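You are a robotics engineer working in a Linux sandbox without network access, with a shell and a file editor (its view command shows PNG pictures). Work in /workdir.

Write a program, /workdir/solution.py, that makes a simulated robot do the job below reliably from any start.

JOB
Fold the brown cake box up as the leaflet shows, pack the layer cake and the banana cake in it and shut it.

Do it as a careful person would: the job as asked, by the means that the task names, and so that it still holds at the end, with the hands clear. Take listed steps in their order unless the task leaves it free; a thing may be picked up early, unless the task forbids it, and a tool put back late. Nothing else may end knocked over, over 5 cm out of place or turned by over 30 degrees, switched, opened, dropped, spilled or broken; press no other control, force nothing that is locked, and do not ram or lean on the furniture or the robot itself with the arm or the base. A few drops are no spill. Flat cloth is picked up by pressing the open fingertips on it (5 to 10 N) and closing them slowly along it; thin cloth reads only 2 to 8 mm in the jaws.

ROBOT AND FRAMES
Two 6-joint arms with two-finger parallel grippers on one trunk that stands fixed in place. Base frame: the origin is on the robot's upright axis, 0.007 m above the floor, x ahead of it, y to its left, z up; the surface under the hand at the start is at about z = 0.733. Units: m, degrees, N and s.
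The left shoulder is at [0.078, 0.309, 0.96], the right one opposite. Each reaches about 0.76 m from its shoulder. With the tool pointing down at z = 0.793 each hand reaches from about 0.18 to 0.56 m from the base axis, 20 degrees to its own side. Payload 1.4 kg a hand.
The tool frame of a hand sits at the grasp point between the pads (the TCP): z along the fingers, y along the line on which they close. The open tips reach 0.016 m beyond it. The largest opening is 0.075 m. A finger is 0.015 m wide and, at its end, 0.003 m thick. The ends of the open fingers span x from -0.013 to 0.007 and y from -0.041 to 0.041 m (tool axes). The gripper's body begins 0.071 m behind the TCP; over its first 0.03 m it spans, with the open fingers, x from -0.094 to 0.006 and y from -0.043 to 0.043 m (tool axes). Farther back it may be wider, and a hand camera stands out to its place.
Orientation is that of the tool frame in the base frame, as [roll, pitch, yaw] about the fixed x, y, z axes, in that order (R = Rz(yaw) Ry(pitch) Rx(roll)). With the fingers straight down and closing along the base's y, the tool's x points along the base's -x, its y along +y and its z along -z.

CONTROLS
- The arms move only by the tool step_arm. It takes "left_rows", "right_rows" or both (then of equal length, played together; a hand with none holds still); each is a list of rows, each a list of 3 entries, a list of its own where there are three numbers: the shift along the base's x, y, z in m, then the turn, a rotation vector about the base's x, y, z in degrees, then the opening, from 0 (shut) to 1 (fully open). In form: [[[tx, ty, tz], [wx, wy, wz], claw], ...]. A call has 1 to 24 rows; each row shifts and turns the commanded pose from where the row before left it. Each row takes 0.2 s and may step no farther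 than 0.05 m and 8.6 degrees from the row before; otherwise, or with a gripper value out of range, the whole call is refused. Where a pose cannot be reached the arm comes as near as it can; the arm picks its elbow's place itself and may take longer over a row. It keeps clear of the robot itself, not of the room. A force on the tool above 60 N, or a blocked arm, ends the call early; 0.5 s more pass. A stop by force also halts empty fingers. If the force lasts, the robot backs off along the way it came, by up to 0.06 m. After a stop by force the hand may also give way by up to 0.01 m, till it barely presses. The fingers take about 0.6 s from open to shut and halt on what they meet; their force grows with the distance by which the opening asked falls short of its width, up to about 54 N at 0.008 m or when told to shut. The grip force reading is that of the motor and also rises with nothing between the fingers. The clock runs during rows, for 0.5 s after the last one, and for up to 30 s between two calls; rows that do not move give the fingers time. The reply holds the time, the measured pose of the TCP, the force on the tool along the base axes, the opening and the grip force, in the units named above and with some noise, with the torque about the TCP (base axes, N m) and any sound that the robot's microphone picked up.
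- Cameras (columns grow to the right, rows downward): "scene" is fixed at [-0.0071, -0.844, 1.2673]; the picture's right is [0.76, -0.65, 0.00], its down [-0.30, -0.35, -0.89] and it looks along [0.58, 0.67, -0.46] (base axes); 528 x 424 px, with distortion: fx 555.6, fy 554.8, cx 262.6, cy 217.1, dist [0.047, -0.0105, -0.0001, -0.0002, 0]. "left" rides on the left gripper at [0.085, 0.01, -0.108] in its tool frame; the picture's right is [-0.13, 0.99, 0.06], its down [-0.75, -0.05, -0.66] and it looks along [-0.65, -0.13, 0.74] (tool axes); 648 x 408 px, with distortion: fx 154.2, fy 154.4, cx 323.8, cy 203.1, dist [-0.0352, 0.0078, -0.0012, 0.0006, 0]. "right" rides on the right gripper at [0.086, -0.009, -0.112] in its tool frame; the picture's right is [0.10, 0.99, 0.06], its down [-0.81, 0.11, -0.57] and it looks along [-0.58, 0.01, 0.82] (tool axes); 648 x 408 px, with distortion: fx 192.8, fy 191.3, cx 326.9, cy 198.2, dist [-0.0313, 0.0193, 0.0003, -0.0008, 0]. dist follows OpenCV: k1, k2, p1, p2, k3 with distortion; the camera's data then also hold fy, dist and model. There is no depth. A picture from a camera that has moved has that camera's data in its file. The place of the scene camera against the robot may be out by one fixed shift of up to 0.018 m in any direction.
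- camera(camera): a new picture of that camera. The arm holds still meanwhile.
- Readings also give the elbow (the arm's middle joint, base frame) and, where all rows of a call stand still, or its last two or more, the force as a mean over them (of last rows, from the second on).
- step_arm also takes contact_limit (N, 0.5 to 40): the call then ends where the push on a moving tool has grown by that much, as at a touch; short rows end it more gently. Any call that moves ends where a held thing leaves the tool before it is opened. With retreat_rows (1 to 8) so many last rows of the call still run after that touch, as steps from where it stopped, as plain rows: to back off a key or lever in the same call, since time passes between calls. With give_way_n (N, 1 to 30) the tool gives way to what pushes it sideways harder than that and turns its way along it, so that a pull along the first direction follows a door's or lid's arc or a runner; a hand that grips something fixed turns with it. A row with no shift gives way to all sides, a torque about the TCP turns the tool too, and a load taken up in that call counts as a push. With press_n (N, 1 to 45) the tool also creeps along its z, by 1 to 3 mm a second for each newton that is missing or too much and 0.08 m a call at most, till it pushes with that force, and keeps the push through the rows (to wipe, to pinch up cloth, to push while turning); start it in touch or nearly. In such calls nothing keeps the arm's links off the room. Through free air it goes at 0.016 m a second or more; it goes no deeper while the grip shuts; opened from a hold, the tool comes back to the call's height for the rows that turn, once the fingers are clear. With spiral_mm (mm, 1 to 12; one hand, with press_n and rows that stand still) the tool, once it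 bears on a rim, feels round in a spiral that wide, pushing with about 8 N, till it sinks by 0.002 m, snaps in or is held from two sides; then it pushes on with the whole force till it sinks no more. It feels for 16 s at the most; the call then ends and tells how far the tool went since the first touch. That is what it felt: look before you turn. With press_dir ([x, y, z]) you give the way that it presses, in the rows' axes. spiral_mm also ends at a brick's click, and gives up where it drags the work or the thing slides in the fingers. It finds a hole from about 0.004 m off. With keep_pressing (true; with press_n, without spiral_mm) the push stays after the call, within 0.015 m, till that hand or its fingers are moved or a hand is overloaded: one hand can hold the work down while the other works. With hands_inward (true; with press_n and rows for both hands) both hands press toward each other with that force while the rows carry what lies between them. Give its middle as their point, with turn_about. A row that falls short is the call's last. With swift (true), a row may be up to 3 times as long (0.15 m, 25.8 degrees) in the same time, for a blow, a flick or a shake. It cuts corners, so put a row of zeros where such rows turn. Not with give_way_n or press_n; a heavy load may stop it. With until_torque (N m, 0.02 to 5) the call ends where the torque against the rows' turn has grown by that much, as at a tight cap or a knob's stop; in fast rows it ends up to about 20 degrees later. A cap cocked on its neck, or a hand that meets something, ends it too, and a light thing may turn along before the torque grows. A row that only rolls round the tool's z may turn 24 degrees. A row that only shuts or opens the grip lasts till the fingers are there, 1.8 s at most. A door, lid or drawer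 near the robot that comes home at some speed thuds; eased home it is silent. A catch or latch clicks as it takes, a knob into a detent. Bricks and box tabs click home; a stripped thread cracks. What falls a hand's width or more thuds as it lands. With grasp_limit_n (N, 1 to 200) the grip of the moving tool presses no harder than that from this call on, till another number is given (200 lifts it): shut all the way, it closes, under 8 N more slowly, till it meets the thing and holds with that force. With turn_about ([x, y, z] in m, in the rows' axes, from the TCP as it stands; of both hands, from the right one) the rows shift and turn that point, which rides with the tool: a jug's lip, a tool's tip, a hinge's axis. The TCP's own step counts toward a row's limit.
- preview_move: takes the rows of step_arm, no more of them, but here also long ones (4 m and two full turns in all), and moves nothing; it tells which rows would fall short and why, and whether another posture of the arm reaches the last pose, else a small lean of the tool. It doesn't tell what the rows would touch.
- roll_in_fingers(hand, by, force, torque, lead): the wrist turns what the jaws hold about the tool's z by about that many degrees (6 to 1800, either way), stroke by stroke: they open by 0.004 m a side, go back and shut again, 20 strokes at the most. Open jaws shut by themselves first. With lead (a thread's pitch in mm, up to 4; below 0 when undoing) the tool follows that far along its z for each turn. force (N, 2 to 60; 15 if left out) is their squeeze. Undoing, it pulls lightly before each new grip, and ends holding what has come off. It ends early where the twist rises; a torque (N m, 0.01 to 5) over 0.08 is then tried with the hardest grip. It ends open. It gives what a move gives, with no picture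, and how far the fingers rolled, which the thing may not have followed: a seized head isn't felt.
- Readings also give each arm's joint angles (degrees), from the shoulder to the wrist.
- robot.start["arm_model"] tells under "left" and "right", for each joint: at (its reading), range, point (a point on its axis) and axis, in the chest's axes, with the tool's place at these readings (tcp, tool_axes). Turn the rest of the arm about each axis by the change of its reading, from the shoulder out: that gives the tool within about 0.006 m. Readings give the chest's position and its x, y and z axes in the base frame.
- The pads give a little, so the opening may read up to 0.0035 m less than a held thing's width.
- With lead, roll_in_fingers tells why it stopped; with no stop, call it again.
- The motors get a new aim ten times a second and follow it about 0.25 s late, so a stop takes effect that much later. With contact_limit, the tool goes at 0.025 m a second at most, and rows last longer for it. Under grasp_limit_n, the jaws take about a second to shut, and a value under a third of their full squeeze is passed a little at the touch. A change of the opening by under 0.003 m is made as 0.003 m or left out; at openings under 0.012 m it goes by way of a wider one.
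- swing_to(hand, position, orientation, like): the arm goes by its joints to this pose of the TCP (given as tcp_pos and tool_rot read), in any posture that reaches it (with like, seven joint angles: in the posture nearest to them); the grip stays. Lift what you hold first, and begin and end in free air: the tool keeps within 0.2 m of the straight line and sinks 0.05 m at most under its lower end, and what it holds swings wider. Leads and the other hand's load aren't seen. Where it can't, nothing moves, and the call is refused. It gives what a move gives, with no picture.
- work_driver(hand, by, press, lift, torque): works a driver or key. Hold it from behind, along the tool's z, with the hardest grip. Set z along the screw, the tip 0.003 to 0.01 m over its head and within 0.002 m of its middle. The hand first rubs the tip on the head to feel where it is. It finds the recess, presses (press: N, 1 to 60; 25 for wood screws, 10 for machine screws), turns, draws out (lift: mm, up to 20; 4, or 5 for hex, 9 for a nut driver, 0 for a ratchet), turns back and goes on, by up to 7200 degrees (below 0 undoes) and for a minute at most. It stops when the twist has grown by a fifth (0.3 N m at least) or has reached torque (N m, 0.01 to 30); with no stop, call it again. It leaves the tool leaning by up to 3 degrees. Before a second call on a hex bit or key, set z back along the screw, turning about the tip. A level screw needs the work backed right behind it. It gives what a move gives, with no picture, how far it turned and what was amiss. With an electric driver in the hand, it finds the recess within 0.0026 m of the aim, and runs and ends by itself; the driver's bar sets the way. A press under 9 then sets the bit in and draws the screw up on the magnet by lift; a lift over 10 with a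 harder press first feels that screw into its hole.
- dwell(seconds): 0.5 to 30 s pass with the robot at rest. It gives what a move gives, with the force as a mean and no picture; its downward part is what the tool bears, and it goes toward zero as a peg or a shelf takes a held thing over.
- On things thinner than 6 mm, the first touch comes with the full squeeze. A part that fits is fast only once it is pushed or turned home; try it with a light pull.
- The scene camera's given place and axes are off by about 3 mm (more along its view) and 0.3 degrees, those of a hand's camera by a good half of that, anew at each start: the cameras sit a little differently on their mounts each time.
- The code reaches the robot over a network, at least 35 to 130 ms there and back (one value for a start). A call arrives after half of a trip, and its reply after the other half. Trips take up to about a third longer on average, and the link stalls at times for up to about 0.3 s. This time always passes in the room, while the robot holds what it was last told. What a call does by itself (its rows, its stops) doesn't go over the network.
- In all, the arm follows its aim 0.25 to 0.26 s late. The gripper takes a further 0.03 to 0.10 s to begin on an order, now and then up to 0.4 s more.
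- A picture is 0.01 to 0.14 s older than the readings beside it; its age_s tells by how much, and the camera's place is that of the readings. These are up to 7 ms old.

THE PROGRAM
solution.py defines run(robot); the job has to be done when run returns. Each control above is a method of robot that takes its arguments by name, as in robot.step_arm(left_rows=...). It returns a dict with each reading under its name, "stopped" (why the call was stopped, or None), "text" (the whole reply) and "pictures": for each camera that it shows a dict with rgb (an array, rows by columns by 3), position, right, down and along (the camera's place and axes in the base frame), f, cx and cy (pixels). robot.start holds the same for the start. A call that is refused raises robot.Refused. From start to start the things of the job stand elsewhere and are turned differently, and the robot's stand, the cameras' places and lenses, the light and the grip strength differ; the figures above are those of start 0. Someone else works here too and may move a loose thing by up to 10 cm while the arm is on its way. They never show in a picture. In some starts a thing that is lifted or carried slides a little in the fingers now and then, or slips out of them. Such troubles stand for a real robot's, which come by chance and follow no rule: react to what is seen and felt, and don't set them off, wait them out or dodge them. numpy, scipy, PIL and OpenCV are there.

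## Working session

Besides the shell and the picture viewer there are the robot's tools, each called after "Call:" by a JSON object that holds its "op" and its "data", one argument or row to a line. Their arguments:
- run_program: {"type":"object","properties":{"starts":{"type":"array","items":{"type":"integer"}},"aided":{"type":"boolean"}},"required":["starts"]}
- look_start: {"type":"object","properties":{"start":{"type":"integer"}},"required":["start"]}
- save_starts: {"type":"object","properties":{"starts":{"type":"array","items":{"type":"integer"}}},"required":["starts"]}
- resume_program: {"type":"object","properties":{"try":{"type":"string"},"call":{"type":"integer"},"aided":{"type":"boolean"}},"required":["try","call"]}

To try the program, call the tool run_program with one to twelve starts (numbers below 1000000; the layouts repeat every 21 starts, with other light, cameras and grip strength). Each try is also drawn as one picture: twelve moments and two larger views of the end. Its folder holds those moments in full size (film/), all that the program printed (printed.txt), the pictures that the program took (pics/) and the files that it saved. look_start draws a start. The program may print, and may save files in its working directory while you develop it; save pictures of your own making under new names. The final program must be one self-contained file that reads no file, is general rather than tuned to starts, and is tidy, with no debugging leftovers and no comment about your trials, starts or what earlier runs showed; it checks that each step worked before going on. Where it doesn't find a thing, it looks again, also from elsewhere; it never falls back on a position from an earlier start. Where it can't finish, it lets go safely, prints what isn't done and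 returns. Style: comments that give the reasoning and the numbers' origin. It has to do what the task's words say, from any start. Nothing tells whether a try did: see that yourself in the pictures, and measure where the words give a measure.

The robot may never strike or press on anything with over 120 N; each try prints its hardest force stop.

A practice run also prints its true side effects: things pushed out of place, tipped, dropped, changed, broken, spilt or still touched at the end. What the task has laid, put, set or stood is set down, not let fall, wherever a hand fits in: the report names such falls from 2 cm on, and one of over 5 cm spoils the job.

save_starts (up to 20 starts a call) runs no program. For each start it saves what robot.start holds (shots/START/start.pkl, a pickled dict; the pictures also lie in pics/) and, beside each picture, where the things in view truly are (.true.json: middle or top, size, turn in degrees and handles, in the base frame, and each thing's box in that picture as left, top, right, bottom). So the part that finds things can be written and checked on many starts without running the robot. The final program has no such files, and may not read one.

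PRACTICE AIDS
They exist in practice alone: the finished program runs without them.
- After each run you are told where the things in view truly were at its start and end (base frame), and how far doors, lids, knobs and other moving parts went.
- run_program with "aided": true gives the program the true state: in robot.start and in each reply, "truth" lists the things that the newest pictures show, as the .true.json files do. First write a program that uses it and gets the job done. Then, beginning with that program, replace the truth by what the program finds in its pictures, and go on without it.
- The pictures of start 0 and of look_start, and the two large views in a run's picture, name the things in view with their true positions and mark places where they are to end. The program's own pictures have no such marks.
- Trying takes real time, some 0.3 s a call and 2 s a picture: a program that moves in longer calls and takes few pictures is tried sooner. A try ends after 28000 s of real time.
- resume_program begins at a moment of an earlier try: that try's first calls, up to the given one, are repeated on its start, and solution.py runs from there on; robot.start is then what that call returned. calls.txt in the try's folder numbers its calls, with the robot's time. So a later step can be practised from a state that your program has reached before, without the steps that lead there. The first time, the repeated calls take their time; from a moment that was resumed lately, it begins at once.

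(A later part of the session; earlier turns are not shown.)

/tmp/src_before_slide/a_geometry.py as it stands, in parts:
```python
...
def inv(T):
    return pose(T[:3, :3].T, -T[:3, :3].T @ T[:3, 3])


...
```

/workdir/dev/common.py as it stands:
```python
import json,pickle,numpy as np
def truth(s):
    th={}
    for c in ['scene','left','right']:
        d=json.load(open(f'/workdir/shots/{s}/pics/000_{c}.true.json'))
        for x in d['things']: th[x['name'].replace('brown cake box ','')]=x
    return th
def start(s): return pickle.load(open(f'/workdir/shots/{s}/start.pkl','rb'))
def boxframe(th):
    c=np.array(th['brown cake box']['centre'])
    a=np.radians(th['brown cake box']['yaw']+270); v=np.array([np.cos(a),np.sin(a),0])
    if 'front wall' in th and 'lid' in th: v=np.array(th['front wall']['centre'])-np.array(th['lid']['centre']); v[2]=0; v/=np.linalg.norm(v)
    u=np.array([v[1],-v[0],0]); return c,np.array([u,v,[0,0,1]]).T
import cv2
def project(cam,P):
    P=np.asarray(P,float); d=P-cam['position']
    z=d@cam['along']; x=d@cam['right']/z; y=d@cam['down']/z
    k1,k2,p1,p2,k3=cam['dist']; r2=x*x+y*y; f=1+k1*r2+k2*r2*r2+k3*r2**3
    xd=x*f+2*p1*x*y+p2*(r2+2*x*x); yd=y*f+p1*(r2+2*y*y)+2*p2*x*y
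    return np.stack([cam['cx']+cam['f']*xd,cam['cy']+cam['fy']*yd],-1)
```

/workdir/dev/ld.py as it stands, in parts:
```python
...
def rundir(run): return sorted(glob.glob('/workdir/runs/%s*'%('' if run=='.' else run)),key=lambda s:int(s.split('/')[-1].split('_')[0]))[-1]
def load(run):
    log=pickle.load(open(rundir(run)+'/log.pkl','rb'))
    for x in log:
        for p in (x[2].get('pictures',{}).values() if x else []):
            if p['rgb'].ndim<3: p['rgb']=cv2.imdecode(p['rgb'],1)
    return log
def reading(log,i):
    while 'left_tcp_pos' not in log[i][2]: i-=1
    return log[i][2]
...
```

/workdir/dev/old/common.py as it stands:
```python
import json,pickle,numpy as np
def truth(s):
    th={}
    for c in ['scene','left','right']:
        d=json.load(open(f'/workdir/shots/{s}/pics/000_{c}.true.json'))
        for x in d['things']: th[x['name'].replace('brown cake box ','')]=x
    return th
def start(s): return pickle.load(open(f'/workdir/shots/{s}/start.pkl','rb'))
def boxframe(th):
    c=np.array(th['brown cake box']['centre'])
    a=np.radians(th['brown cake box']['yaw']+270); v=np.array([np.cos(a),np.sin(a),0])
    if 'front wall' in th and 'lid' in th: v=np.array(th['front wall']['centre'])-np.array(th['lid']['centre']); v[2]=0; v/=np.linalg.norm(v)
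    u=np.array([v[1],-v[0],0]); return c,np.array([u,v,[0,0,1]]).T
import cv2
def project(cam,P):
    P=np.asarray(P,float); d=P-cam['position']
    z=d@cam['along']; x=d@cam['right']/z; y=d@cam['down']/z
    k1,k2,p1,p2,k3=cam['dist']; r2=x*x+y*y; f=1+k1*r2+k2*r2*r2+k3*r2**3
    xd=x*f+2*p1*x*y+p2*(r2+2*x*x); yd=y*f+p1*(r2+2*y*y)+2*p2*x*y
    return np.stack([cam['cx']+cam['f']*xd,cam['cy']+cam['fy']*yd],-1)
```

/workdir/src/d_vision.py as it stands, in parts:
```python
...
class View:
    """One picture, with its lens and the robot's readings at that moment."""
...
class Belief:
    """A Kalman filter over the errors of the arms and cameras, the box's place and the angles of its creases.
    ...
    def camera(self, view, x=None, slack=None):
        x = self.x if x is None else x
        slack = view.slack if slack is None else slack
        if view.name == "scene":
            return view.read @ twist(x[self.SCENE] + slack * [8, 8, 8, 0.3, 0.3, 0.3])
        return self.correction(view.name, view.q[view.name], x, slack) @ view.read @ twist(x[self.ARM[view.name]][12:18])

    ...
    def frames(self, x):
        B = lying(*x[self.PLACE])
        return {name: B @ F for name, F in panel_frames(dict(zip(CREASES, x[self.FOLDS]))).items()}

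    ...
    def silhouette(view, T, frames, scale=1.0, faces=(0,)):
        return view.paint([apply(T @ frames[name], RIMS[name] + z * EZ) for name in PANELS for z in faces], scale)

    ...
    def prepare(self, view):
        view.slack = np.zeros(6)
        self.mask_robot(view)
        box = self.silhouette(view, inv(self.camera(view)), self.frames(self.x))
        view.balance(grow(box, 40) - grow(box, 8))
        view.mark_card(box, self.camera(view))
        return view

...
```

```bash
cd /workdir; sed 's/LEFT //g' runs/084_start53/notes.txt | cut -c1-1500; echo; tail -5 runs/084_start45/notes.txt | sed 's/LEFT //g' | cut -c1-700; cat dev/tr.py | head -40
```

```text
[35] cal 100,98,99,98,99,91,96,98,97,99,99,98,96,85 off 5,-1,-1,0 box489,-79,749,3 lay625,158,763,0 ban646,283,763,0 #0 done
[143] DRAG:b:p30r18o0>649,285(0,0,-45) <45 ban q90 -1,3,1> grip 50.4/44.6+8 4.3N drag_cake:  CARRY:b:p40r0o8>600,275 <92 ban q86 -1,3,2> grip 45.2/45.3+0 5.1N carry_cake: ban600,273,763,0  #1 done
[190] <146 96,86 -3,2,0> stroke: ns=12 <159 95,86 -4,1,0 ns~7 nbe~4> stroke: ns=21 <174 95,86 -4,2,0 ns~15 nbe~5> stroke: ns=59 <187 98,86 -3,3,0 ns~55 nbe~7> <190 89,89 -3,-2,0> 
[201] <201 99,63 1,0,0> box421,-224,749,0
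[204] <204 74,70 -4,-8,-1> 
[220] stroke:  <220 78,64 -5,-9,-1 ffe~-3> 
[234] stroke:  <234 78,62 -4,-9,-1 ffe~-3> 
[247] stroke:  <247 71,69 -4,-9,-1 ffe~-3> 
[261] stroke:  <261 75,68 -4,-8,-1 ffe~-3> 
[273] stroke:  <273 67,70 -4,-7,-1> 
[287] stroke:  <287 77,68 -5,-9,-1 ffe~-4> 
[302] stroke:  <302 77,65 -4,-10,-1 ffe~-4> 
[315] stroke:  <315 78,64 -5,-8,0 ffe~-4> 
[327] stroke:  <327 74,64 -4,-8,0 ffe~-3> 
[340] stroke:  <340 74,68 -5,-10,-1 ffe~-3> 
[354] stroke:  <354 73,60 -3,-9,-1 ffe~-5> 
[365] stroke:  <365 74,64 -5,-9,-1 ffe~-4> 
[377] stroke:  <377 79,63 -5,-8,-1 ffe~-4> 
[391] stroke:  <391 71,67 -4,-7,-1 ffe~-3> 
[405] stroke:  <405 78,65 -4,-9,-1 ffe~-4> 
[415] stroke:  FAILED the far side does not stay up 
[425] END  cpu 28

[822] CARRY:l:p35r0o0>458,-33 <776 lay q95 7,-1,0> grip 42.8/43.2+0 4.8N carry_cake: lay452,-35,762,0 <822 96,28 -1,4,0> <822 lay q95 2,0,-1>  #7 done
[825] <825 94,28 -1,3,0> <825 ban q0 2,-370,58> 
[881] CARRY:b:p25r0o0>460,32 <835 ban q92 1,4,1> grip 42.8/42.9+0 5.2N carry_cake: ban455,31,762,0 <881 93,20 -1,4,0> <881 ban q69 5,1,0>  #8 done
[1035] <886 90,95 -2,-4,0> hold_front: ban455,25,762,0 push_lid: BA=90 LI=19 () stand_back_wall:  push_lid: fbe=90 LI=55 box459,4,744,-2 lay451,-25,762,0 ban456,35,762,0 (fbe=86 BA=37 LI=20 fw=100 FL=54 box470,138,744,-3 lay461,107,762,0 ban468,168,762,0) tuck_flap:  <948 2,21,3,77,51,77,48 -1,-21,0 BA~101 LI~74 FL~88> () <965 86,91 1,-4,0> hold_front: lay461,101,762,0 ban467,162,762,0 push_lid: fbe=89 BA=81 LI=36 () stand_back_wall:  push_lid: BA=90 LI=61 box469,127,744,-3 (fs=90 BA=88 LI=95 FL=85 box469,157,744,-1 lay461,123,762,0 ban466,185,762,0) tuck_flap:  <1033 81,79 0,-4,-1 BA~91 LI~88 FL~89>  #9 done
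[1037] END  cpu 50
"""tr.py RUN hand a b key...: the fingertips in the box's frame (by the calibration and the true box), with forces"""
from ld import *
run,h,a,b=sys.argv[1:5]; L=load(run); S,K=pickle.load(open(rundir(run)+'/states.pkl','rb')); a,b=int(a),int(b)
c=min(k for k in S if k>=a) if max(S)>=a else max(S); st=pickle.loads(S[c]); B=Belief(st['x'],st['cov']); look=max([k for k in K if k<=c]+[min(S)])
th={}; ref=None
for i,x in enumerate(L[:b]):
    if not x: continue
    n,k,r=x; th.update({x['name'].replace('brown cake box ',''):x for x in r.get('truth',[])})
    if i==min(look,a) and th: ref=tplace(th)
    if i<a or h+'_grip_width' not in r: continue
    d=tplace(th)-ref if th else np.zeros(4); q=read_joints(h,r); F=np.array(r[h+'_wrist_force']); T,pts,ax=chain(h,q)
    give=np.degrees(np.cross(ax,apply(T,TIP)-pts)@-F/STIFFNESS); box=lying(*(B.place+d*[1,1,0,1]))
    T=inv(box)@B.correction(h,q,slack=-FLEX*give)@read_pose(h,r); w=r[h+'_grip_width']*1e3; rows=k.get(h+'_rows'); f=lambda v:','.join('%d'%x for x in np.round(v))
    print(i,'%d g%.0f'%(len(rows),rows[-1][2]*75) if rows else n[:2],'w%.0f %.0fN'%(w,r[h+'_grip_force']),f(apply(T,fingertip(1,w))),f(apply(T,fingertip(-1,w))),'F',f(-F@box[:3,:3]),'|',*['%.1f'%th[TK[x]]['now'] for x in sys.argv[5:] if th],'d'+f(d) if abs(d).max()>1.5 else '','STOP' if r['stopped'] else '')
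```

```bash
cd /workdir/dev && ./py s.py $(cd ../runs; ls -d 084_*) | cut -c1-420
```

```text
== 084_start42 cal85 0,0,5,-1 carr:ban604,308,750,0 {93 left hand out of reach, : row 1 (row 1: the arm is stretched; short by 0.005 m and 0.0 degrees)} carr:lay600,171,750,0 s14 s22 U65 s13 s23 U63 U87 P84 s88 s88 click roll:FR=90 IN=99 <588 91,98 4,5,0 fs~94> s18 s27 <629 94,97 5,4,0> U65 P103 s18 U60 P92 s17 s26 U66 {773 right hand out of reach, : row 14 (row 14: the arm would meet the other arm; short by 0.012 m 
== 084_start44 cal86 3,1,1,0 carr:lay616,138,757,0 carr:ban602,272,757,0 s14 s23 U63 s18 U62 U84 P86 <434 55,57,76 1,-1,0> <447 FAIL 21,34,20,11,27,5,13 0,-1,0 nfe~-14> s88 click roll:TO=83 IN=96 s19 s32 U65 P100 s17 s28 s35 U64 P100 s18 U66 lift:LI=3 FL=66 carr:lay460,-36,760,0 carr:ban463,25,760,0 <917 88,85 -2,-5,0> tuck: | ['#9'] ns88 fs88 ffe90 fbe90 nfe90 nbe91 TO83 IN96 FR90 fw100 nw100 FL85 LI94 BA88
== 084_start45 cal93 3,3,2,0 carr:ban595,241,759,0 carr:ban595,269,759,0 s15 s24 U65 s15 s26 U64 U85 P87 s86 s86 click roll:TO=80 IN=99 s19 s31 U65 P103 s17 s26 U63 P99 s19 s31 U66 {721 right hand out of reach, : row 14 (row 14: the arm would meet the other arm; short by 0.007 m and 2.0 deg lift:LI=4 FL=66 {732 right hand out of reach, : row 13 (row 13: the arm would meet the other arm; short by 0.008 m and 2.0 deg l
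== 084_start49 cal70 -8,2,2,0 carr:ban610,165,761,0 carr:lay606,271,761,0 {147 right hand out of reach, : row 14 (row 14: the arm would meet the robot's body; short by 0.009 m and 1.0  s16 {159 right hand out of reach, : row 4 (row 4: the arm would meet the robot's body; short by 0.006 m and 2.0 de <161 98,92 -5,-2,0 ns~28 nfe~-5> U61 <193 FAIL 0,90,0,0,90,0,89 0,0,0> s18 <209 FAIL 0,89,0,0,90,0,78 6,2,0 fs~10> s29 <
== 084_start50 cal72 8,-7,5,0 carr:lay593,178,748,0 carr:lay606,192,748,0 s14 s24 U65 s15 s24 U64 <268 0,63,0,0,75,82,63 0,1,-1> U87 <289 FAIL 0,76,0,0,77,0,77 -4,-2,0 ffe~-0 fbe~-3> <305 FAIL 0,90,0,18,29,0,25 -2,-2,1> P82 <322 84,95 -1,9,-1> P87 <338 80,88 0,16,0 nfe~-8 nbe~-4> s0 s88 click roll:FR=90 TO=82 IN=97 s18 s27 U65 P102 <602 96,60 1,5,-1> s17 s28 s56 <655 FAIL 0,77,0,3,76,0,74 -1,-1,0> P90 P99 <687 FAIL 4
== 084_start51 cal98 -10,2,3,0 carr:ban605,215,752,0 carr:lay609,317,752,0 s16 s22 U66 s13 s23 U66 U86 P82 P86 s1 s1 click roll:FR=90 TO=82 IN=98 s18 s28 U64 P103 s16 s26 U66 P97 s16 s27 U66 {693 right hand out of reach, : row 14 (row 14: the arm would meet the other arm; short by 0.003 m and 1.0 deg lift:LI=5 FL=66 carr:lay470,-36,755,0 carr:ban470,28,755,0 tuck:BA=88 | ['#9'] ns90 fs90 ffe88 fbe89 nfe89 nbe90 TO82 
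== 084_start52 cal86 -5,-1,6,0 carr:lay605,175,749,0 carr:lay672,195,749,0 ban632,265,749,0 <145 no ban67> <190 no ban61> {230 right hand out of reach, : row 12 (row 12: the arm would meet the robot's body; short by 0.008 m and 3.0  {235 right hand out of reach, : row 14 (row 14: the arm would meet the robot's body; short by 0.006 m and 1.0  {236 right hand out of reach, : row 1 (row 1: the arm would meet the robot's
== 084_start53 cal85 5,-1,-1,0 carr:ban600,273,763,0 s12 s21 s59 <204 74,70 -4,-8,-1> s- <220 78,64 -5,-9,-1 ffe~-3> s- <234 78,62 -4,-9,-1 ffe~-3> s- <247 71,69 -4,-9,-1 ffe~-3> s- <261 75,68 -4,-8,-1 ffe~-3> s- <273 67,70 -4,-7,-1> s- <287 77,68 -5,-9,-1 ffe~-4> s- <302 77,65 -4,-10,-1 ffe~-4> s- <315 78,64 -5,-8,0 ffe~-4> s- <327 74,64 -4,-8,0 ffe~-3> s- <340 74,68 -5,-10,-1 ffe~-3> s- <354 73,60 -3,-9,-1 ffe~-5> 
== 084_start54 cal95 2,3,1,0 carr:lay592,315,753,0 carr:ban598,166,753,0 s13 s22 U66 s5 s16 s24 U62 U85 P83 P85 s1 click roll:FR=90 TO=81 IN=98 <481 91,98 0,5,0> s17 s27 U61 P98 s15 s25 U66 P95 s15 s24 U-0 lift:LI=3 FL=64 carr:lay456,-32,756,0 carr:ban461,36,756,0 tuck:BA=88 | ['#9'] ns91 fs90 ffe89 fbe88 nfe90 nbe90 TO81 IN98 FR90 fw98 nw95 FL86 LI94 BA88
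== 084_start55 cal66 -6,1,5,1 carr:ban610,258,752,0 carr:lay618,151,752,0 s16 s26 U66 s17 s28 U66 U86 P84 P91 s88 s88 click roll:TO=82 IN=97 s20 s32 U64 P102 s17 s28 U64 P97 s18 s32 U66 lift:LI=6 FL=66 carr:lay457,-38,755,0 carr:ban461,28,755,0 tuck: <943 97,95 -2,-5,-1 BA~93 LI~86 FL~84> | ['#9'] ns91 fs90 ffe91 fbe88 nfe90 nbe90 TO82 IN97 FR90 fw102 nw97 FL89 LI92 BA90
== 084_start58 cal84 13,1,2,-1 <42 no lay44> carr:lay586,261,763,0 carr:ban589,157,763,0 s16 s26 U66 s16 <279 FAIL 12,95,14,6,15,2,12 1,2,0 fs~10> s28 U66 U85 P84 P88 s85 roll:FR=90 IN=102 click s18 s23 U66 P101 s18 U57 P92 s17 s30 U66 lift:LI=2 FL=66 carr:lay441,-33,766,0 carr:ban442,34,766,0 tuck: | ['#9'] ns88 fs90 ffe90 fbe90 nfe88 nbe91 TO91 IN89 FR90 fw101 nw89 FL88 BA90 LI92
== 084_start59 cal28 -9,1,-2,0 carr:ban627,132,748,0 carr:ban610,149,748,0 carr:lay599,254,748,0 s16 s27 U65 s17 s28 <309 FAIL 16,46,4,21,38,19,39 0,1,0> U66 <327 FAIL 0,97,0,0,96,0,95 14,2,0 fs~60> U85 <341 FAIL 58,96,56,58,97,58,99 5,0,0 ffe~-2 fbe~-3> P87 s85 s85 click roll:TO=80 IN=99 s20 s31 U65 <598 FAIL 12,20,0,12,14,2,17 11,-1,1 fw~60> P101 <626 FAIL 13,21,22,6,19,6,11 0,2,0 fw~88> s18 s30 U66 P97 s18 s30 U66
```

```bash
cd /workdir/dev && cat ov.py | head -30; ./py tr.py 084_start53 right 205 234 'far side'; ./py ov.py 084_start53:204 084_start53:201 084_start49:192 084_start59:326
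```

```text
"""ov.py RUN:CALL[s] ...: refits a look and draws it"""
from ld import *
ims=[]; cache={}
for a in sys.argv[1:]:
    run,c=a.split(':'); both=c.endswith('s'); c=int(c.rstrip('s'))
    if run not in cache: cache[run]=load(run),pickle.load(open(rundir(run)+'/states.pkl','rb'))[1]
    L,K=cache[run]; vs=[]
    for i in (c-1,c):
        n=list(L[i][2]['pictures'])[0]; vs.append(View(n,L[i][2]['pictures'][n],reading(L,i)))
    b,sh=Belief(*K[c]).jostled(10).fitted(vs); print(c,np.round(sh,2)*100,b.place,*[round(a) for k,a in b.folds.items()])
    ims+=[overlay(b,v,str(c)) for v in vs[:1+both]]
sheet(ims)
205 2 g75 w75 0N 160,-1,81 86,-1,80 F -7,-1,0 | 0.3  
206 1 g75 w75 0N 130,-1,67 56,-1,76 F 14,2,1 | 0.3  
207 1 g75 w75 0N 154,2,75 80,2,76 F -5,-1,0 | 0.3  
208 3 g75 w75 0N 151,0,9 76,0,12 F 0,1,-2 | 0.3  
209 1 g75 w75 0N 132,2,0 58,1,8 F 12,0,-1 | 0.3  
210 1 g75 w75 0N 143,0,2 68,-1,7 F 4,1,-2 | 0.3  
211 1 g75 w75 0N 164,1,9 89,1,8 F -12,-2,2 | 0.3  
212 14 g75 w74 0N 143,2,9 69,1,13 F 6,1,-31 | 0.3  
213 1 g0 w63 10N 140,4,13 77,3,16 F 6,1,-31 | 0.7  
214 5 g0 w34 0N 122,8,25 92,7,9 F 1,-2,-26 | 0.2  
215 dw w2 0N 86,6,4 84,6,3 F 8,1,-27 | 0.2  
216 16 g75 w75 0N 159,0,82 93,1,47 F -1,-1,2 | 0.2  
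217 2 g75 w75 0N 158,0,111 91,1,76 F 0,-1,2 | 0.2  
218 6 g75 w75 0N 127,-48,103 52,-49,106 F 9,0,1 | 0.2  
221 2 g75 w75 0N 136,0,70 61,0,77 F 10,0,1 | 0.2  
222 3 g75 w75 0N 162,0,11 86,1,11 F -10,-1,1 | 0.2  
223 1 g75 w75 0N 151,0,6 76,0,9 F -2,0,0 | 0.2  
224 1 g75 w75 0N 153,1,6 78,2,8 F -4,-1,-2 | 0.2  
225 1 g75 w75 0N 147,0,3 72,0,6 F 0,-1,2 | 0.2  
226 14 g75 w75 0N 141,2,8 66,1,12 F 8,0,-31 | 0.2  
227 1 g0 w67 6N 146,1,16 79,0,17 F 2,1,-31 | 0.1  
228 5 g0 w37 0N 124,6,26 92,5,9 F -1,-2,-24 | 0.1  
229 dw w7 0N 90,7,5 84,7,2 F 7,-2,-25 | 0.1  
230 16 g75 w75 0N 149,0,78 82,1,44 F 2,1,2 | 0.1  
231 2 g75 w75 0N 152,-1,111 86,0,76 F 0,0,1 | 0.1  
232 6 g75 w75 0N 128,-49,100 53,-50,104 F 10,-1,1 | 0.1  
204 [74. 70.] [ 422.4 -233.1  748.    -0.3] 0 0 0 0 0 0 59 0 7 0 0 0 0 0
201 [99. 63.] [ 427.  -225.   748.     0.2] 0 0 0 0 0 0 59 0 7 0 0 0 0 0Traceback (most recent call last):
  File "/workdir/dev/ov.py", line 9, in <module>
    n=list(L[i][2]['pictures'])[0]; vs.append(View(n,L[i][2]['pictures'][n],reading(L,i)))
      ~~~~~~~~~~~~~~~~~~~~~~~~~^^^
IndexError: list index out of range
```

```bash
cd /workdir && sed -n 1,300p src/d_vision.py
```

```text
# ---------------------------------------------------------------- seeing the box

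# Colours are log(red/green) and log(blue/green), counted from the grey table's, which takes out light and colour cast.
BROWN = np.array([0.14, -0.20])
# How far across the model's outline each round of a fit looks (px). An uncalibrated hand is off by up to 25 px.
NARROW, WIDE = (8, 6, 4, 3, 3), (25, 25, 16, 10, 6, 4, 3, 3)
# A picture's own slack in degrees a joint: small for the camera that the work goes by, larger for those that only help.
STEADY, LOOSE = 0.15, 0.4
TABLE_Z = 737.0  # about the task's figure; the fit finds the true height
FITS = 0.62  # the share of the outline that a fit must find; a wrong fit can match about half


def sample(image, px):
    px = px.astype(np.float32)
    return cv2.remap(image, px[..., 0], px[..., 1], cv2.INTER_LINEAR, borderMode=cv2.BORDER_REPLICATE)


def grow(mask, pixels):
    return cv2.dilate(mask, np.ones((2 * pixels + 1,) * 2, np.uint8))


def likeness(hue, colour):
    """0 to 1: whether a hue lies in the colour's direction from grey, and at least half as far. Shade deepens it."""
    along = hue @ colour / (colour @ colour)
    across = hue @ (colour[1], -colour[0]) / (colour @ colour)
    return (np.clip(0.5 + (along - 0.55) / 0.3, 0, 1) / (1 + (across / (0.2 + 0.3 * np.abs(along))) ** 6)).astype(np.float32)


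class View:
    """One picture, with its lens and the robot's readings at that moment."""

    def __init__(self, name, picture, reply):
        self.name, self.lens, self.reply = name, picture, reply
        self.q = {hand: read_joints(hand, reply) for hand in SIDE}
        U, _, V = np.linalg.svd(np.column_stack([picture["right"], picture["down"], picture["along"]]))
        self.read = pose(U @ V, 1000 * np.array(picture["position"]))
        self.rgb = cv2.GaussianBlur(np.asarray(picture["rgb"], np.float32), (0, 0), 0.7)
        self.shape = self.rgb.shape[:2]
        self.hue = np.log((self.rgb[..., [0, 2]] + 8) / (self.rgb[..., [1]] + 8))
        self.slack = np.zeros(6)
        self.clear = self.card = self.votes = None

    def project(self, P):
        """Pixels of points in the camera's frame."""
        lens = self.lens
        z = np.maximum(P[..., 2], 2.0)
        x, y = P[..., 0] / z, P[..., 1] / z
        k1, k2, p1, p2, k3 = lens.get("dist", np.zeros(5))
        # The lens's polynomial holds only as far out as the picture's corners.
        r2 = np.minimum(x * x + y * y, 1.2 * (lens["cx"] ** 2 + lens["cy"] ** 2) / lens["f"] ** 2)
        g = 1 + r2 * (k1 + r2 * (k2 + r2 * k3)) + 2 * np.clip(p1 * y + p2 * x, -0.01, 0.01)
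        return np.stack([lens["cx"] + lens["f"] * (x * g + p2 * r2), lens["cy"] + lens.get("fy", lens["f"]) * (y * g + p1 * r2)], -1)

    def shows(self, P):
        """Which points in the camera's frame are in the picture and not behind the robot."""
        return (norm(P[..., :2]) < 2.3 * (P[..., 2] - 10)) & (sample(self.clear, np.atleast_3d(self.project(P).T).T) > 0.99).reshape(P.shape[:-1])

    def paint(self, outlines, scale=1.0, convex=False):
        """The mask that these outlines, in the camera's frame, cover."""
        mask = np.zeros([int(n * scale) for n in self.shape], np.uint8)
        px = np.int32(16 * ((self.project(np.vstack(outlines)) + 0.5) * scale - 0.5))
        for part in np.split(px, np.cumsum([len(outline) for outline in outlines])[:-1]):
            if len(part) > 2:
                cv2.fillPoly(mask, [cv2.convexHull(part) if convex else part], 1, shift=4)
        return mask

    def balance(self, region, percent=60):
        """Counts hues from the table's, taken as the least brown part of a region."""
        clipped = self.rgb[..., 0] > 248
        hue = self.hue[(region > 0) & (self.clear > 0) & ~clipped]
        if len(hue) > 50:
            warmth = hue[:, 0] - hue[:, 1]
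            self.hue = self.hue - np.median(hue[warmth <= np.percentile(warmth, percent)], 0)
        # Where red is overexposed, blue alone has to tell brown from grey.
        self.hue[clipped, 0] = np.maximum(self.hue[clipped, 0], self.hue[clipped, 1] * BROWN[0] / BROWN[1])

    def beyond_table(self, camera):
        """The pixels that look at the room behind the table. The lens's distortion does not matter here."""
        rows, columns = np.indices(self.shape)
        rays = np.dstack([columns - self.lens["cx"], rows - self.lens["cy"], 0 * rows + self.lens["f"]]) @ camera[:3, :3].T
        hits = camera[:3, 3] + rays * (TABLE_Z - camera[2, 3]) / np.minimum(rays[..., 2:], -1e-3)
        return (np.abs(hits[..., :2] - (400, -180)) > (380, 580)).any(-1)

    def mark_card(self, region, camera):
        """Marks the card, learning its shade in this picture from the brown pixels of a region."""
        hue = self.hue[(region > 0) & (self.clear > 0)]
        hue = hue[likeness(hue, 0.7 * BROWN) > 0.5]
        shade = np.median(hue, 0) if len(hue) > 200 else BROWN
        self.card = likeness(self.hue, shade * min(1, 0.27 / norm(shade)))
        # Light from the card makes deep shadows brown. They cannot be told from its underside, so both are left out.
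        light = self.rgb.sum(-1)
        gloom = np.uint8((self.card > 0.5) & (light < 0.4 * np.average(light, weights=self.card * region + 1e-9)))
        self.clear *= 1 - grow(cv2.morphologyEx(gloom, cv2.MORPH_OPEN, np.ones((2, 2))), 1)
        votes = np.minimum(2 * self.card - 1, ~self.beyond_table(camera))  # the room has brown things of its own
        self.votes = cv2.resize(votes * self.clear, (self.shape[1] // 2, self.shape[0] // 2), interpolation=cv2.INTER_AREA)


class Belief:
    """A Kalman filter over the errors of the arms and cameras, the box's place and the angles of its creases.

    Each arm has six joint offsets, a move of its foot, a move of its camera and four sags that go with the posture.
    Each picture may besides be off by a little slack of its own, for what that model leaves out.
    """
    ARM = {"left": slice(0, 22), "right": slice(22, 44)}
    SCENE, PLACE, FOLDS = slice(44, 50), slice(50, 54), slice(54, 54 + len(CREASES))
    # The task's figures: joints of 2 to 6 degrees in all, camera mounts of 2 to 3 mm, a scene shift of up to 18 mm.
    SIGMA = np.array(2 * ([2, 2, 2, 2.5, 2.5, 2.5] + [5, 5, 5, 1, 1, 1] + [2, 2, 3.5, 0.2, 0.2, 0.2] + [0.5, 0.5, 0.7, 0.4])
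                     + [10, 10, 10, 0.3, 0.3, 0.3] + [20, 20, 12, 3] + [0.01] * len(CREASES))

    def __init__(self, x=0 * SIGMA, cov=np.diag(SIGMA ** 2)):
        self.x, self.cov = x.copy(), cov.copy()

    @property
    def place(self):
        """The box's x, y, z and yaw."""
        return self.x[self.PLACE]

    @property
    def box(self):
        return lying(*self.place)

    @property
    def folds(self):
        return dict(zip(CREASES, self.x[self.FOLDS]))

    def doubt(self, i, sigma):
        self.cov[i], self.cov[:, i] = 0, 0
        self.cov[i, i] = sigma ** 2

    def expect(self, crease, angle, sigma):
        """Tells the filter what a crease should now measure; an angle of None leaves it as it was."""
        i = self.FOLDS.start + CREASES.index(crease)
        self.x[i] = self.x[i] if angle is None else angle
        self.doubt(i, sigma)

    def jostled(self, sigma):
        """This belief, given that the box may have slid by about so much."""
        belief = Belief(self.x, self.cov)
        for i, s in ((0, sigma), (1, sigma), (3, sigma / 3)):
            belief.doubt(self.PLACE.start + i, s)
        return belief

    def freeze(self):
        """Ends the calibration, so that no later misfit can spoil it."""
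        for i in (*range(self.PLACE.start), self.PLACE.start + 2):
            self.doubt(i, 1e-3)

    def correction(self, hand, q, x=None, slack=0.0):
        """The move from where the hand is read to where it is."""
        e = (self.x if x is None else x)[self.ARM[hand]]
        lean = sind([q[1], q[1] + q[2], q[1] + q[2] + q[3], q[4]])
        at = shift(*foot(hand))
        bent = chain(hand, q + e[:6] + np.r_[0, e[18:] * lean, 0] + slack)[0]
        return at @ twist(e[6:12]) @ inv(at) @ bent @ inv(chain(hand, q)[0])

    def camera(self, view, x=None, slack=None):
        x = self.x if x is None else x
        slack = view.slack if slack is None else slack
        if view.name == "scene":
            return view.read @ twist(x[self.SCENE] + slack * [8, 8, 8, 0.3, 0.3, 0.3])
        return self.correction(view.name, view.q[view.name], x, slack) @ view.read @ twist(x[self.ARM[view.name]][12:18])

    def camera_slopes(self, view):
        """How points in the camera's frame shift and turn with each state and with the picture's slack."""
        n = len(self.x)
        part = self.ARM.get(view.name, self.SCENE)
        C, slopes = self.camera(view), np.zeros((6, n + 6))
        for i in [*range(part.start, part.stop), *range(n, n + 6)]:
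            y = np.r_[self.x, view.slack]
            y[i] += 0.01
            D = inv(self.camera(view, y[:n], y[n:])) @ C
            slopes[:, i] = np.r_[D[:3, 3], D[2, 1], D[0, 2], D[1, 0]] / 0.01
        return slopes

    def frames(self, x):
        B = lying(*x[self.PLACE])
        return {name: B @ F for name, F in panel_frames(dict(zip(CREASES, x[self.FOLDS]))).items()}

    @staticmethod
    def silhouette(view, T, frames, scale=1.0, faces=(0,)):
        return view.paint([apply(T @ frames[name], RIMS[name] + z * EZ) for name in PANELS for z in faces], scale)

    def mask_robot(self, view):
        T, lumps = inv(self.camera(view)), []
        for hand in SIDE:
            to_camera = T @ self.correction(hand, view.q[hand])
            shapes = hand_shapes(1000 * view.reply[hand + "_grip_width"]) + [CAMERA_LUMP] * (hand != view.name)
            lumps += [apply(to_camera @ read_pose(hand, view.reply), shape) for shape in shapes]
            if hand != view.name:
                lumps += [apply(to_camera, shape) for shape in arm_shapes(hand, view.q[hand])]
        hidden = view.paint([lump[lump[:, 2] > 25] for lump in lumps], convex=True)
        hidden[[0, -1]], hidden[:, [0, -1]] = 1, 1
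        view.clear = np.float32(1 - grow(hidden, 3))

    def prepare(self, view):
        view.slack = np.zeros(6)
        self.mask_robot(view)
        box = self.silhouette(view, inv(self.camera(view)), self.frames(self.x))
        view.balance(grow(box, 40) - grow(box, 8))
        view.mark_card(box, self.camera(view))
        return view

    def search(self, views):
        """A rough fit: moves whatever is doubtful about the box until its silhouette covers the most card."""
        cameras = [inv(self.camera(view)) for view in views]
        sigma = np.sqrt(np.diag(self.cov))

        def score(x):
            frames = self.frames(x)
            votes = sum((view.votes * self.silhouette(view, T, frames, 0.5)).sum() for view, T in zip(views, cameras))
            return votes - 8 * (((x - self.x) / sigma) ** 2).sum()

        x, steps = self.x.copy(), np.where(sigma > 2.5, sigma, 0)
        steps[:self.PLACE.start], steps[self.PLACE.start + 2] = 0, 0
        unknown = self.FOLDS.start + np.flatnonzero(sigma[self.FOLDS] >= 15)
        steps[unknown] = 12
        for _ in range(1 + unknown.any()):  # two angles can look alike, so all are tried, and again with the box in place
            angles = [x[unknown], *itertools.product(*[range(0, 121, 6 * len(unknown)) for _ in unknown])]
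            guesses = np.tile(x, (len(angles), 1))
            guesses[:, unknown] = angles
            x = climb(score, max(guesses, key=score), steps, 0.8)
        return x

    def outline(self, view, T, frames):
        """The model's edge points that border on the background: panel, place, pixel and outward normal of each."""
        eye, parts = inv(T)[:3, 3], []
        for k, (name, F) in enumerate(frames.items()):
            P, out = apply(F, MARKS[name][0]), MARKS[name][1] @ F[:3, :3].T
            # A cut edge is bright enough to count as card only where it faces up; else the visible face's end shows.
            lit = (((eye - P) * out).sum(1) > 0) & (out[:, 2] > 0.3)
            face = np.sign((eye - P) @ F[:3, 2]) * np.where(lit, -1, 1)
            parts.append((np.full(len(P), k), P + np.outer(face * CARD / 2, F[:3, 2]), out, np.cross(F[:3, 2], out)))
        panel, P, out, along = (np.concatenate(part) for part in zip(*parts))
        px = view.project(apply(T, P))
        normal = unit(view.project(apply(T, P + along)) - px) @ [[0, -1], [1, 0]]
        spread = (normal * (view.project(apply(T, P + out)) - px)).sum(1)
        normal *= np.sign(spread)[:, None]
        beyond = px[:, None] + np.array([2.2, 3.5, 6])[:, None] * normal[:, None]
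        covered = sample(self.silhouette(view, T, frames, faces=(-CARD / 2, CARD / 2)), beyond).any(1)
        end_on = np.abs((unit(eye - P) * along).sum(1)) > 0.93
        keep = view.shows(apply(T, P)) & ~covered & ~end_on & (np.abs(spread) > 0.08)
        return panel[keep], P[keep], px[keep], normal[keep]

    def edges(self, view, slopes, x, reach):
        """Looks across the model's outline for the card's edge. Gives the misses (px), their slopes and the number sought."""
        C, frames = self.camera(view, x), self.frames(x)
        panel, P, px, normal = self.outline(view, inv(C), frames)
        if len(P) == 0:
            return np.zeros(0), np.zeros((0, len(x) + 6)), 0
        offsets = np.arange(-reach - 3, reach + 3.1, 0.5)
        lines = px[:, None] + offsets[:, None] * normal[:, None]
        card, colour = sample(view.card, lines), sample(view.rgb, lines)
        step = card[:, 1:-11] * (1 - card[:, 11:-1]) * sample(view.clear, lines)[:, 6:-6]
        contrast = norm(colour[:, 5:-7] - colour[:, 7:-5])
        i = np.arange(len(P))
        j = np.clip((step * contrast ** (0.3 if reach > 6 else 1)).argmax(1), 1, step.shape[1] - 2)
        a, b, c = contrast[i, j - 1], contrast[i, j], contrast[i, j + 1]
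        miss = offsets[6 + j] + 0.5 * np.clip(0.5 * (a - c) / np.minimum(a - 2 * b + c, -1e-3), -1, 1)

        seen = apply(inv(C), P)
        G = np.stack([((view.project(seen + 0.01 * e) - px) * normal).sum(1) / 0.01 for e in np.eye(3)], 1)
        J = np.hstack([G, np.cross(seen, G)]) @ slopes
        G = G @ C[:3, :3].T
        J[:, self.PLACE] = np.c_[G, np.radians(np.cross(P - x[self.PLACE][:3], G)[:, 2])]
        for k, name in enumerate(frames):
            while name != "base":
                parent, at, axis, _ = PANELS[name]
                lever = np.cross(frames[name][:3, :3] @ axis, P[panel == k] - apply(frames[name], at))
                J[panel == k, self.FOLDS.start + CREASES.index(name)] = np.radians((lever * G[panel == k]).sum(1))
                name = parent
        found = step[i, j] > 0.3
        # Against a brown floor or under tinted light, hue fails. That is no fault of the fit if some edge is there.
        sharp = (np.abs(offsets[6 + contrast.argmax(1)]) < 2) & (contrast.max(1) > 15)
        return miss[found], J[found], len(P) - np.maximum(0.8 * sharp, 0.5 * (card.min(1) > 0.3))[~found].sum()

    def fitted(self, views, reaches=NARROW):
        """The belief that these pictures lead to, and for each the share of the outline that was found in place."""
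        n, x = len(self.x), self.search([self.prepare(view) for view in views])
        slopes = [self.camera_slopes(view) for view in views]
        prior = np.diag(np.r_[np.zeros(n), np.repeat([STEADY] + [LOOSE] * (len(views) - 1), 6) ** -2.0])
        prior[:n, :n] = np.linalg.inv(self.cov)
        y = np.r_[x - self.x, np.zeros(6 * len(views))]
        for reach in reaches:
            misses, rows, sought = zip(*[self.edges(view, slope, x, reach) for view, slope in zip(views, slopes)])
            J = np.vstack([np.c_[row[:, :n], np.kron(own, row[:, n:])] for row, own in zip(rows, np.eye(len(views)))])
            r = np.concatenate(misses) + J @ y
            for turn in range(6):  # wrong edges are weighed down step by step
                weight = (1 + ((r - J @ y) / max(0.8, reach / (1.5 + turn))) ** 2) ** -2 / max(1.0, reach / 4) ** 2
                information = J.T @ (J * weight[:, None]) + prior
                y = np.linalg.solve(information, J.T @ (weight * r))
            x = self.x + y[:n]
            for view, slack in zip(views, y[n:].reshape(-1, 6)):
                view.slack = slack
        hits = np.split(np.abs(r - J @ y) < 1.8, np.cumsum([len(miss) for miss in misses])[:-1])
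        return Belief(x, np.linalg.inv(information)[:n, :n]), [hit.sum() / max(count, 50) for hit, count in zip(hits, sought)]


# The part of the table that the arms can reach, as a grid for views from above.
```

```bash
cd /workdir/dev && ./py ov.py 084_start53:204 084_start49:193 084_start59:327 084_start50:305 084_start58:279 084_start59:598
```

```text
204 [74. 70.] [ 422.4 -233.1  748.    -0.3] 0 0 0 0 0 0 59 0 7 0 0 0 0 0
193 [ 0. 90.] [ 423.7 -228.8  749.2   -0.2] 0 0 0 0 0 0 62 -1 0 0 0 0 0 0
327 [ 0. 97.] [ 413.8 -230.6  733.4   -0.7] 0 0 0 0 0 0 66 -1 2 0 67 -2 -3 0
305 [ 0. 90.] [ 454.2 -161.1  737.6    0.6] 0 0 0 0 0 0 64 0 0 0 88 -15 -15 0
279 [12. 95.] [ 407.9 -227.2  750.9   -0.3] 0 0 0 0 0 0 66 -1 -1 0 16 -1 0 0
598 [12. 20.] [334.  -12.7 733.4 -22.6] 89 82 98 0 0 0 87 89 90 0 90 90 89 60
```

View /tmp/a.png

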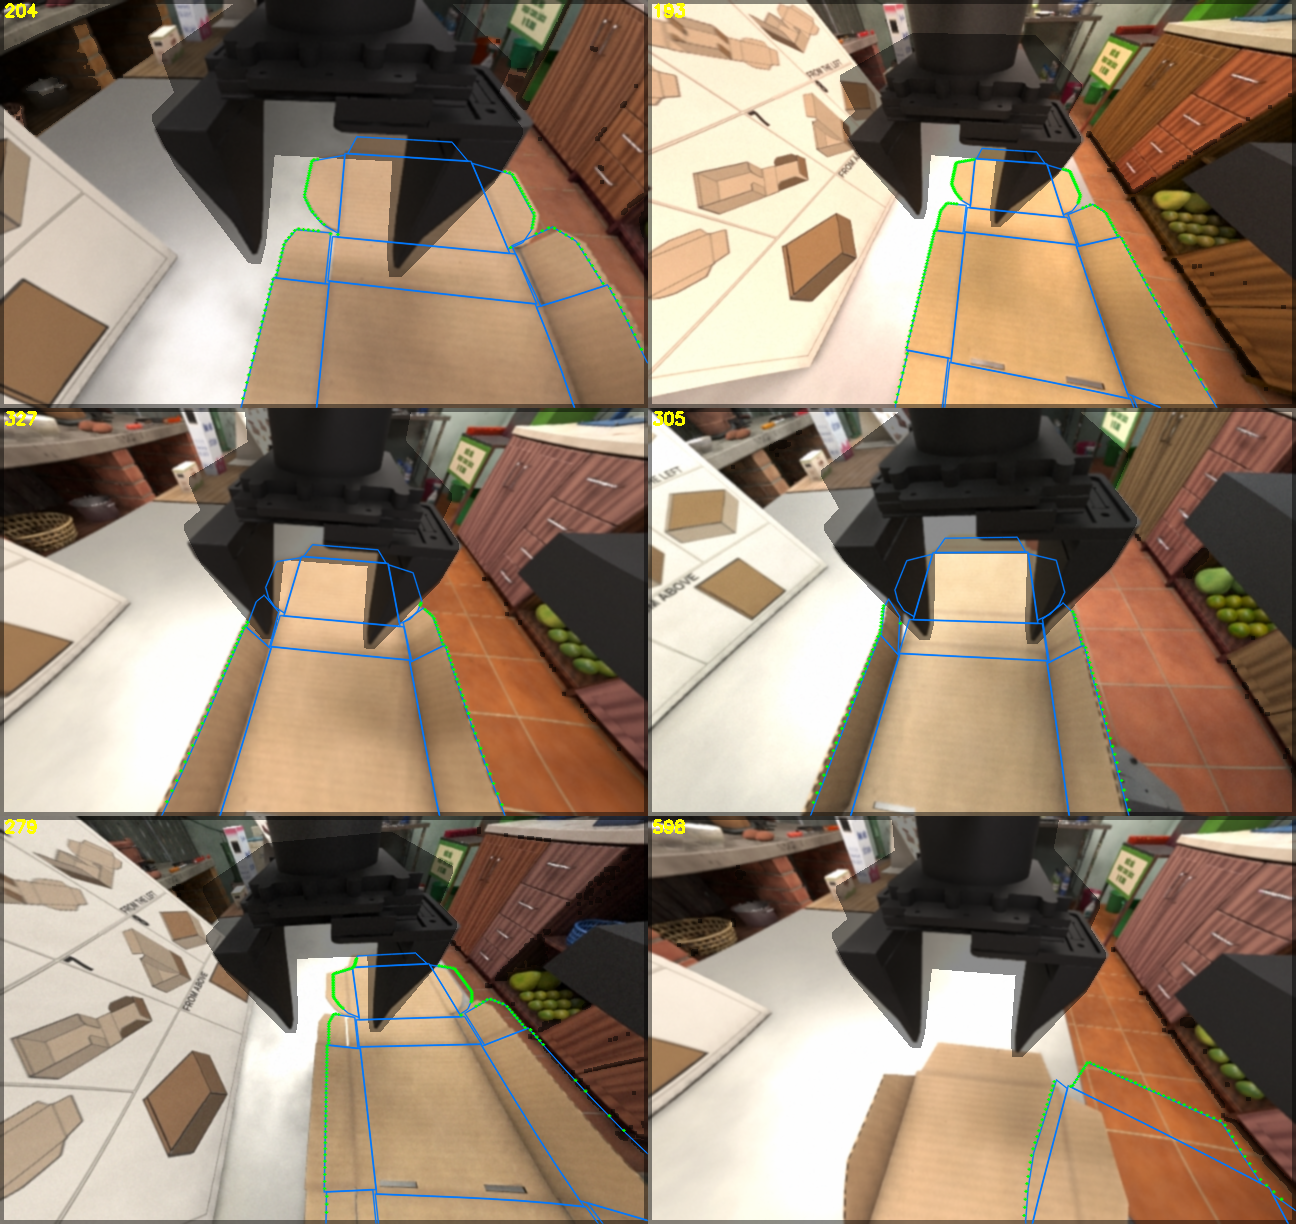

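```bash
cd /workdir/dev && cat ld.py; cat > t_v1.py <<'EOF'
from ld import *
ims=[]; cache={}
for a in sys.argv[1:]:
    run,c=a.split(':'); c=int(c)
    if run not in cache: cache[run]=load(run),pickle.load(open(rundir(run)+'/states.pkl','rb'))[1]
    L,K=cache[run]; i=c-1
    n=list(L[i][2]['pictures'])[0]; v=View(n,L[i][2]['pictures'][n],reading(L,i)); h0=v.hue.copy()
    B=Belief(*K[c]); B.prepare(v); box=B.silhouette(v,inv(B.camera(v)),B.frames(B.x))
    print(a,'grey',np.round(np.median((h0-v.hue).reshape(-1,2),0),2),'card raw',np.round(np.median(h0[(box>0)&(v.clear>0)],0),2))
    im=np.uint8(np.dstack([v.card*255*v.clear,v.card*255*v.clear,v.card*255*v.clear+(1-v.clear)*120]))[::-1,::-1]
    ims.append(cv2.resize(im,None,fx=.6,fy=.6))
cv2.imwrite('/tmp/a.png',np.vstack([np.hstack(ims[i:i+3]) for i in range(0,len(ims),3)]))
EOF
./py t_v1.py 084_start53:204 084_start49:193 084_start59:327 084_start50:305 084_start58:279 084_start59:598; sed -n 300,345p ../src/d_vision.py
```

```text
import glob,pickle,json,sys,time
for f in sorted(glob.glob('/workdir/src/[a-y]_*.py')): exec(compile(open(f).read(),f,'exec'))
np.set_printoptions(precision=1,suppress=True,linewidth=200)
def rundir(run): return sorted(glob.glob('/workdir/runs/%s*'%('' if run=='.' else run)),key=lambda s:int(s.split('/')[-1].split('_')[0]))[-1]
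def load(run):
    log=pickle.load(open(rundir(run)+'/log.pkl','rb'))
    for x in log:
        for p in (x[2].get('pictures',{}).values() if x else []):
            if p['rgb'].ndim<3: p['rgb']=cv2.imdecode(p['rgb'],1)
    return log
def reading(log,i):
    while 'left_tcp_pos' not in log[i][2]: i-=1
    return log[i][2]
def sheet(ims,nc=2,name='/tmp/a.png'):
    H=max(i.shape[0] for i in ims); W=max(i.shape[1] for i in ims); nc=min(nc,len(ims)); out=np.zeros((H*((len(ims)+nc-1)//nc),W*nc,3),np.uint8)
    for k,i in enumerate(ims): out[k//nc*H:k//nc*H+i.shape[0],k%nc*W:k%nc*W+i.shape[1]]=i
    cv2.imwrite(name,out)
from common import truth,start,boxframe
import common
TK = {'near side':'right side','far side':'left side','near front ear':'right front ear','far front ear':'left front ear','near back ear':'right back ear','far back ear':'left back ear',
      'front':'front wall','top':'wall top','inner':'inner wall','back':'back wall','lid':'lid','near wing':'right lid wing','far wing':'left lid wing','flap':'lid flap'}
def tplace(th):
    b = th['brown cake box']; yaw = (b['yaw'] + 360) % 360 - 180
    pts = [(np.array(th[k]['pivot']) - b['centre'], a) for k, a in (('left side', 0), ('front wall', 90), ('right side', 180), ('back wall', 270)) if k in th]
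    d = [((bearing(p[0], p[1]) - a - yaw + 180) % 360 - 180) for p, a in pts]
    return np.r_[np.array(b['centre']) * 1000, yaw + np.clip(np.sum(d) / (len(d) + 1),-.5,.5)]
def overlay(b,v,label=''):
    im=np.clip(v.rgb[...,::-1]*(0.55+0.45*v.clear[...,None]),0,255).astype(np.uint8).copy(); T=inv(b.camera(v)); fr=b.frames(b.x)
    for n in PANELS: cv2.polylines(im,[np.int32(16*v.project(apply(T@fr[n],RIMS[n])))],True,(255,120,0),1,cv2.LINE_AA,4)
    for p in b.outline(v,T,fr)[2]: cv2.circle(im,tuple(np.int32(16*p)),16,(0,255,0),-1,cv2.LINE_AA,4)
    if v.name!='scene': im=im[::-1,::-1].copy()
    cv2.putText(im,label,(4,16),0,0.55,(0,255,255),2); return im
084_start53:204 grey [ 0.  -0.1] card raw [ 0.2 -0.2]
084_start49:193 grey [ 0.5 -0.4] card raw [ 0.2 -0.4]
084_start59:327 grey [ 0.5 -0.5] card raw [ 0.2 -0.3]
084_start50:305 grey [ 0.3 -0.2] card raw [ 0.2 -0.2]
084_start58:279 grey [ 0.3 -0.1] card raw [ 0.2 -0.3]
084_start59:598 grey [ 0.3 -0.3] card raw [ 0.2 -0.3]
# The part of the table that the arms can reach, as a grid for views from above.
CELL = 5
GRID = np.mgrid[100:850:CELL, -750:650:CELL, 0:1][..., 0].transpose(1, 2, 0).astype(float)
TABLE_MIDDLE = finer(corners((380, 680), (-550, 330), [TABLE_Z])[[0, 1, 3, 2]])


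def from_above(belief, view, image, z):
    """An image of the view laid onto the grid at height z, and where the view sees the grid."""
    P = apply(inv(belief.camera(view)), GRID + z * EZ)
    return sample(image, view.project(P)), view.shows(P)


def slide(votes, outlines, ring, allowed):
    """Slides and turns a flat shape over a map of votes. Gives the four best places, 60 or more apart, as (x, y, yaw)."""
    half, matches = int(max(norm(outline).max() for outline in outlines) / CELL) + ring + 1, []
    yaws = range(-180, 180, 4)
    for yaw in yaws:
        stencil = np.zeros((2 * half + 1,) * 2, np.uint8)
        for outline in outlines:
            cv2.fillPoly(stencil, [np.int32(16 * ((outline @ rot(EZ, yaw).T)[:, 1::-1] / CELL + half))], 1, shift=4)
        kernel = np.float32(2.0 * stencil - grow(stencil, ring)) / stencil.sum()
        matches.append(cv2.filter2D(np.float32(votes), -1, kernel, borderType=cv2.BORDER_CONSTANT))
    for _ in range(4):
        turn, i, j = np.unravel_index(np.where(allowed, matches, -np.inf).argmax(), np.shape(matches))
        allowed = allowed & (norm(GRID - GRID[i, j]) > 60)
        yield *GRID[i, j, :2], yaws[turn]


def find_blank(views):
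    """A rough first belief, from pictures of the flat blank; None if no two cameras agree on it."""
    votes, belief = 0, Belief()
    for view in views:
        belief.mask_robot(view)
        region = view.paint([apply(inv(belief.camera(view)), TABLE_MIDDLE)])
        view.balance(region, 35)
        view.mark_card(region, belief.camera(view))
        card, seen = from_above(belief, view, view.card, TABLE_Z)
        votes = votes + (2 * card - 1) * seen * (2 if view.name == "scene" else 1)
    best, most = None, 1.4
    for x, y, yaw in slide(votes, list(RIMS.values()), 5, (np.abs(GRID[..., :2] - (480, -50)) < (170, 420)).all(-1)):
        belief, total = Belief(), 0
        belief.place[:] = x, y, TABLE_Z, yaw
        for view in views:
            fit, (share,) = belief.fitted([view], WIDE)
            if share > FITS:
                belief, total = fit, total + share
```

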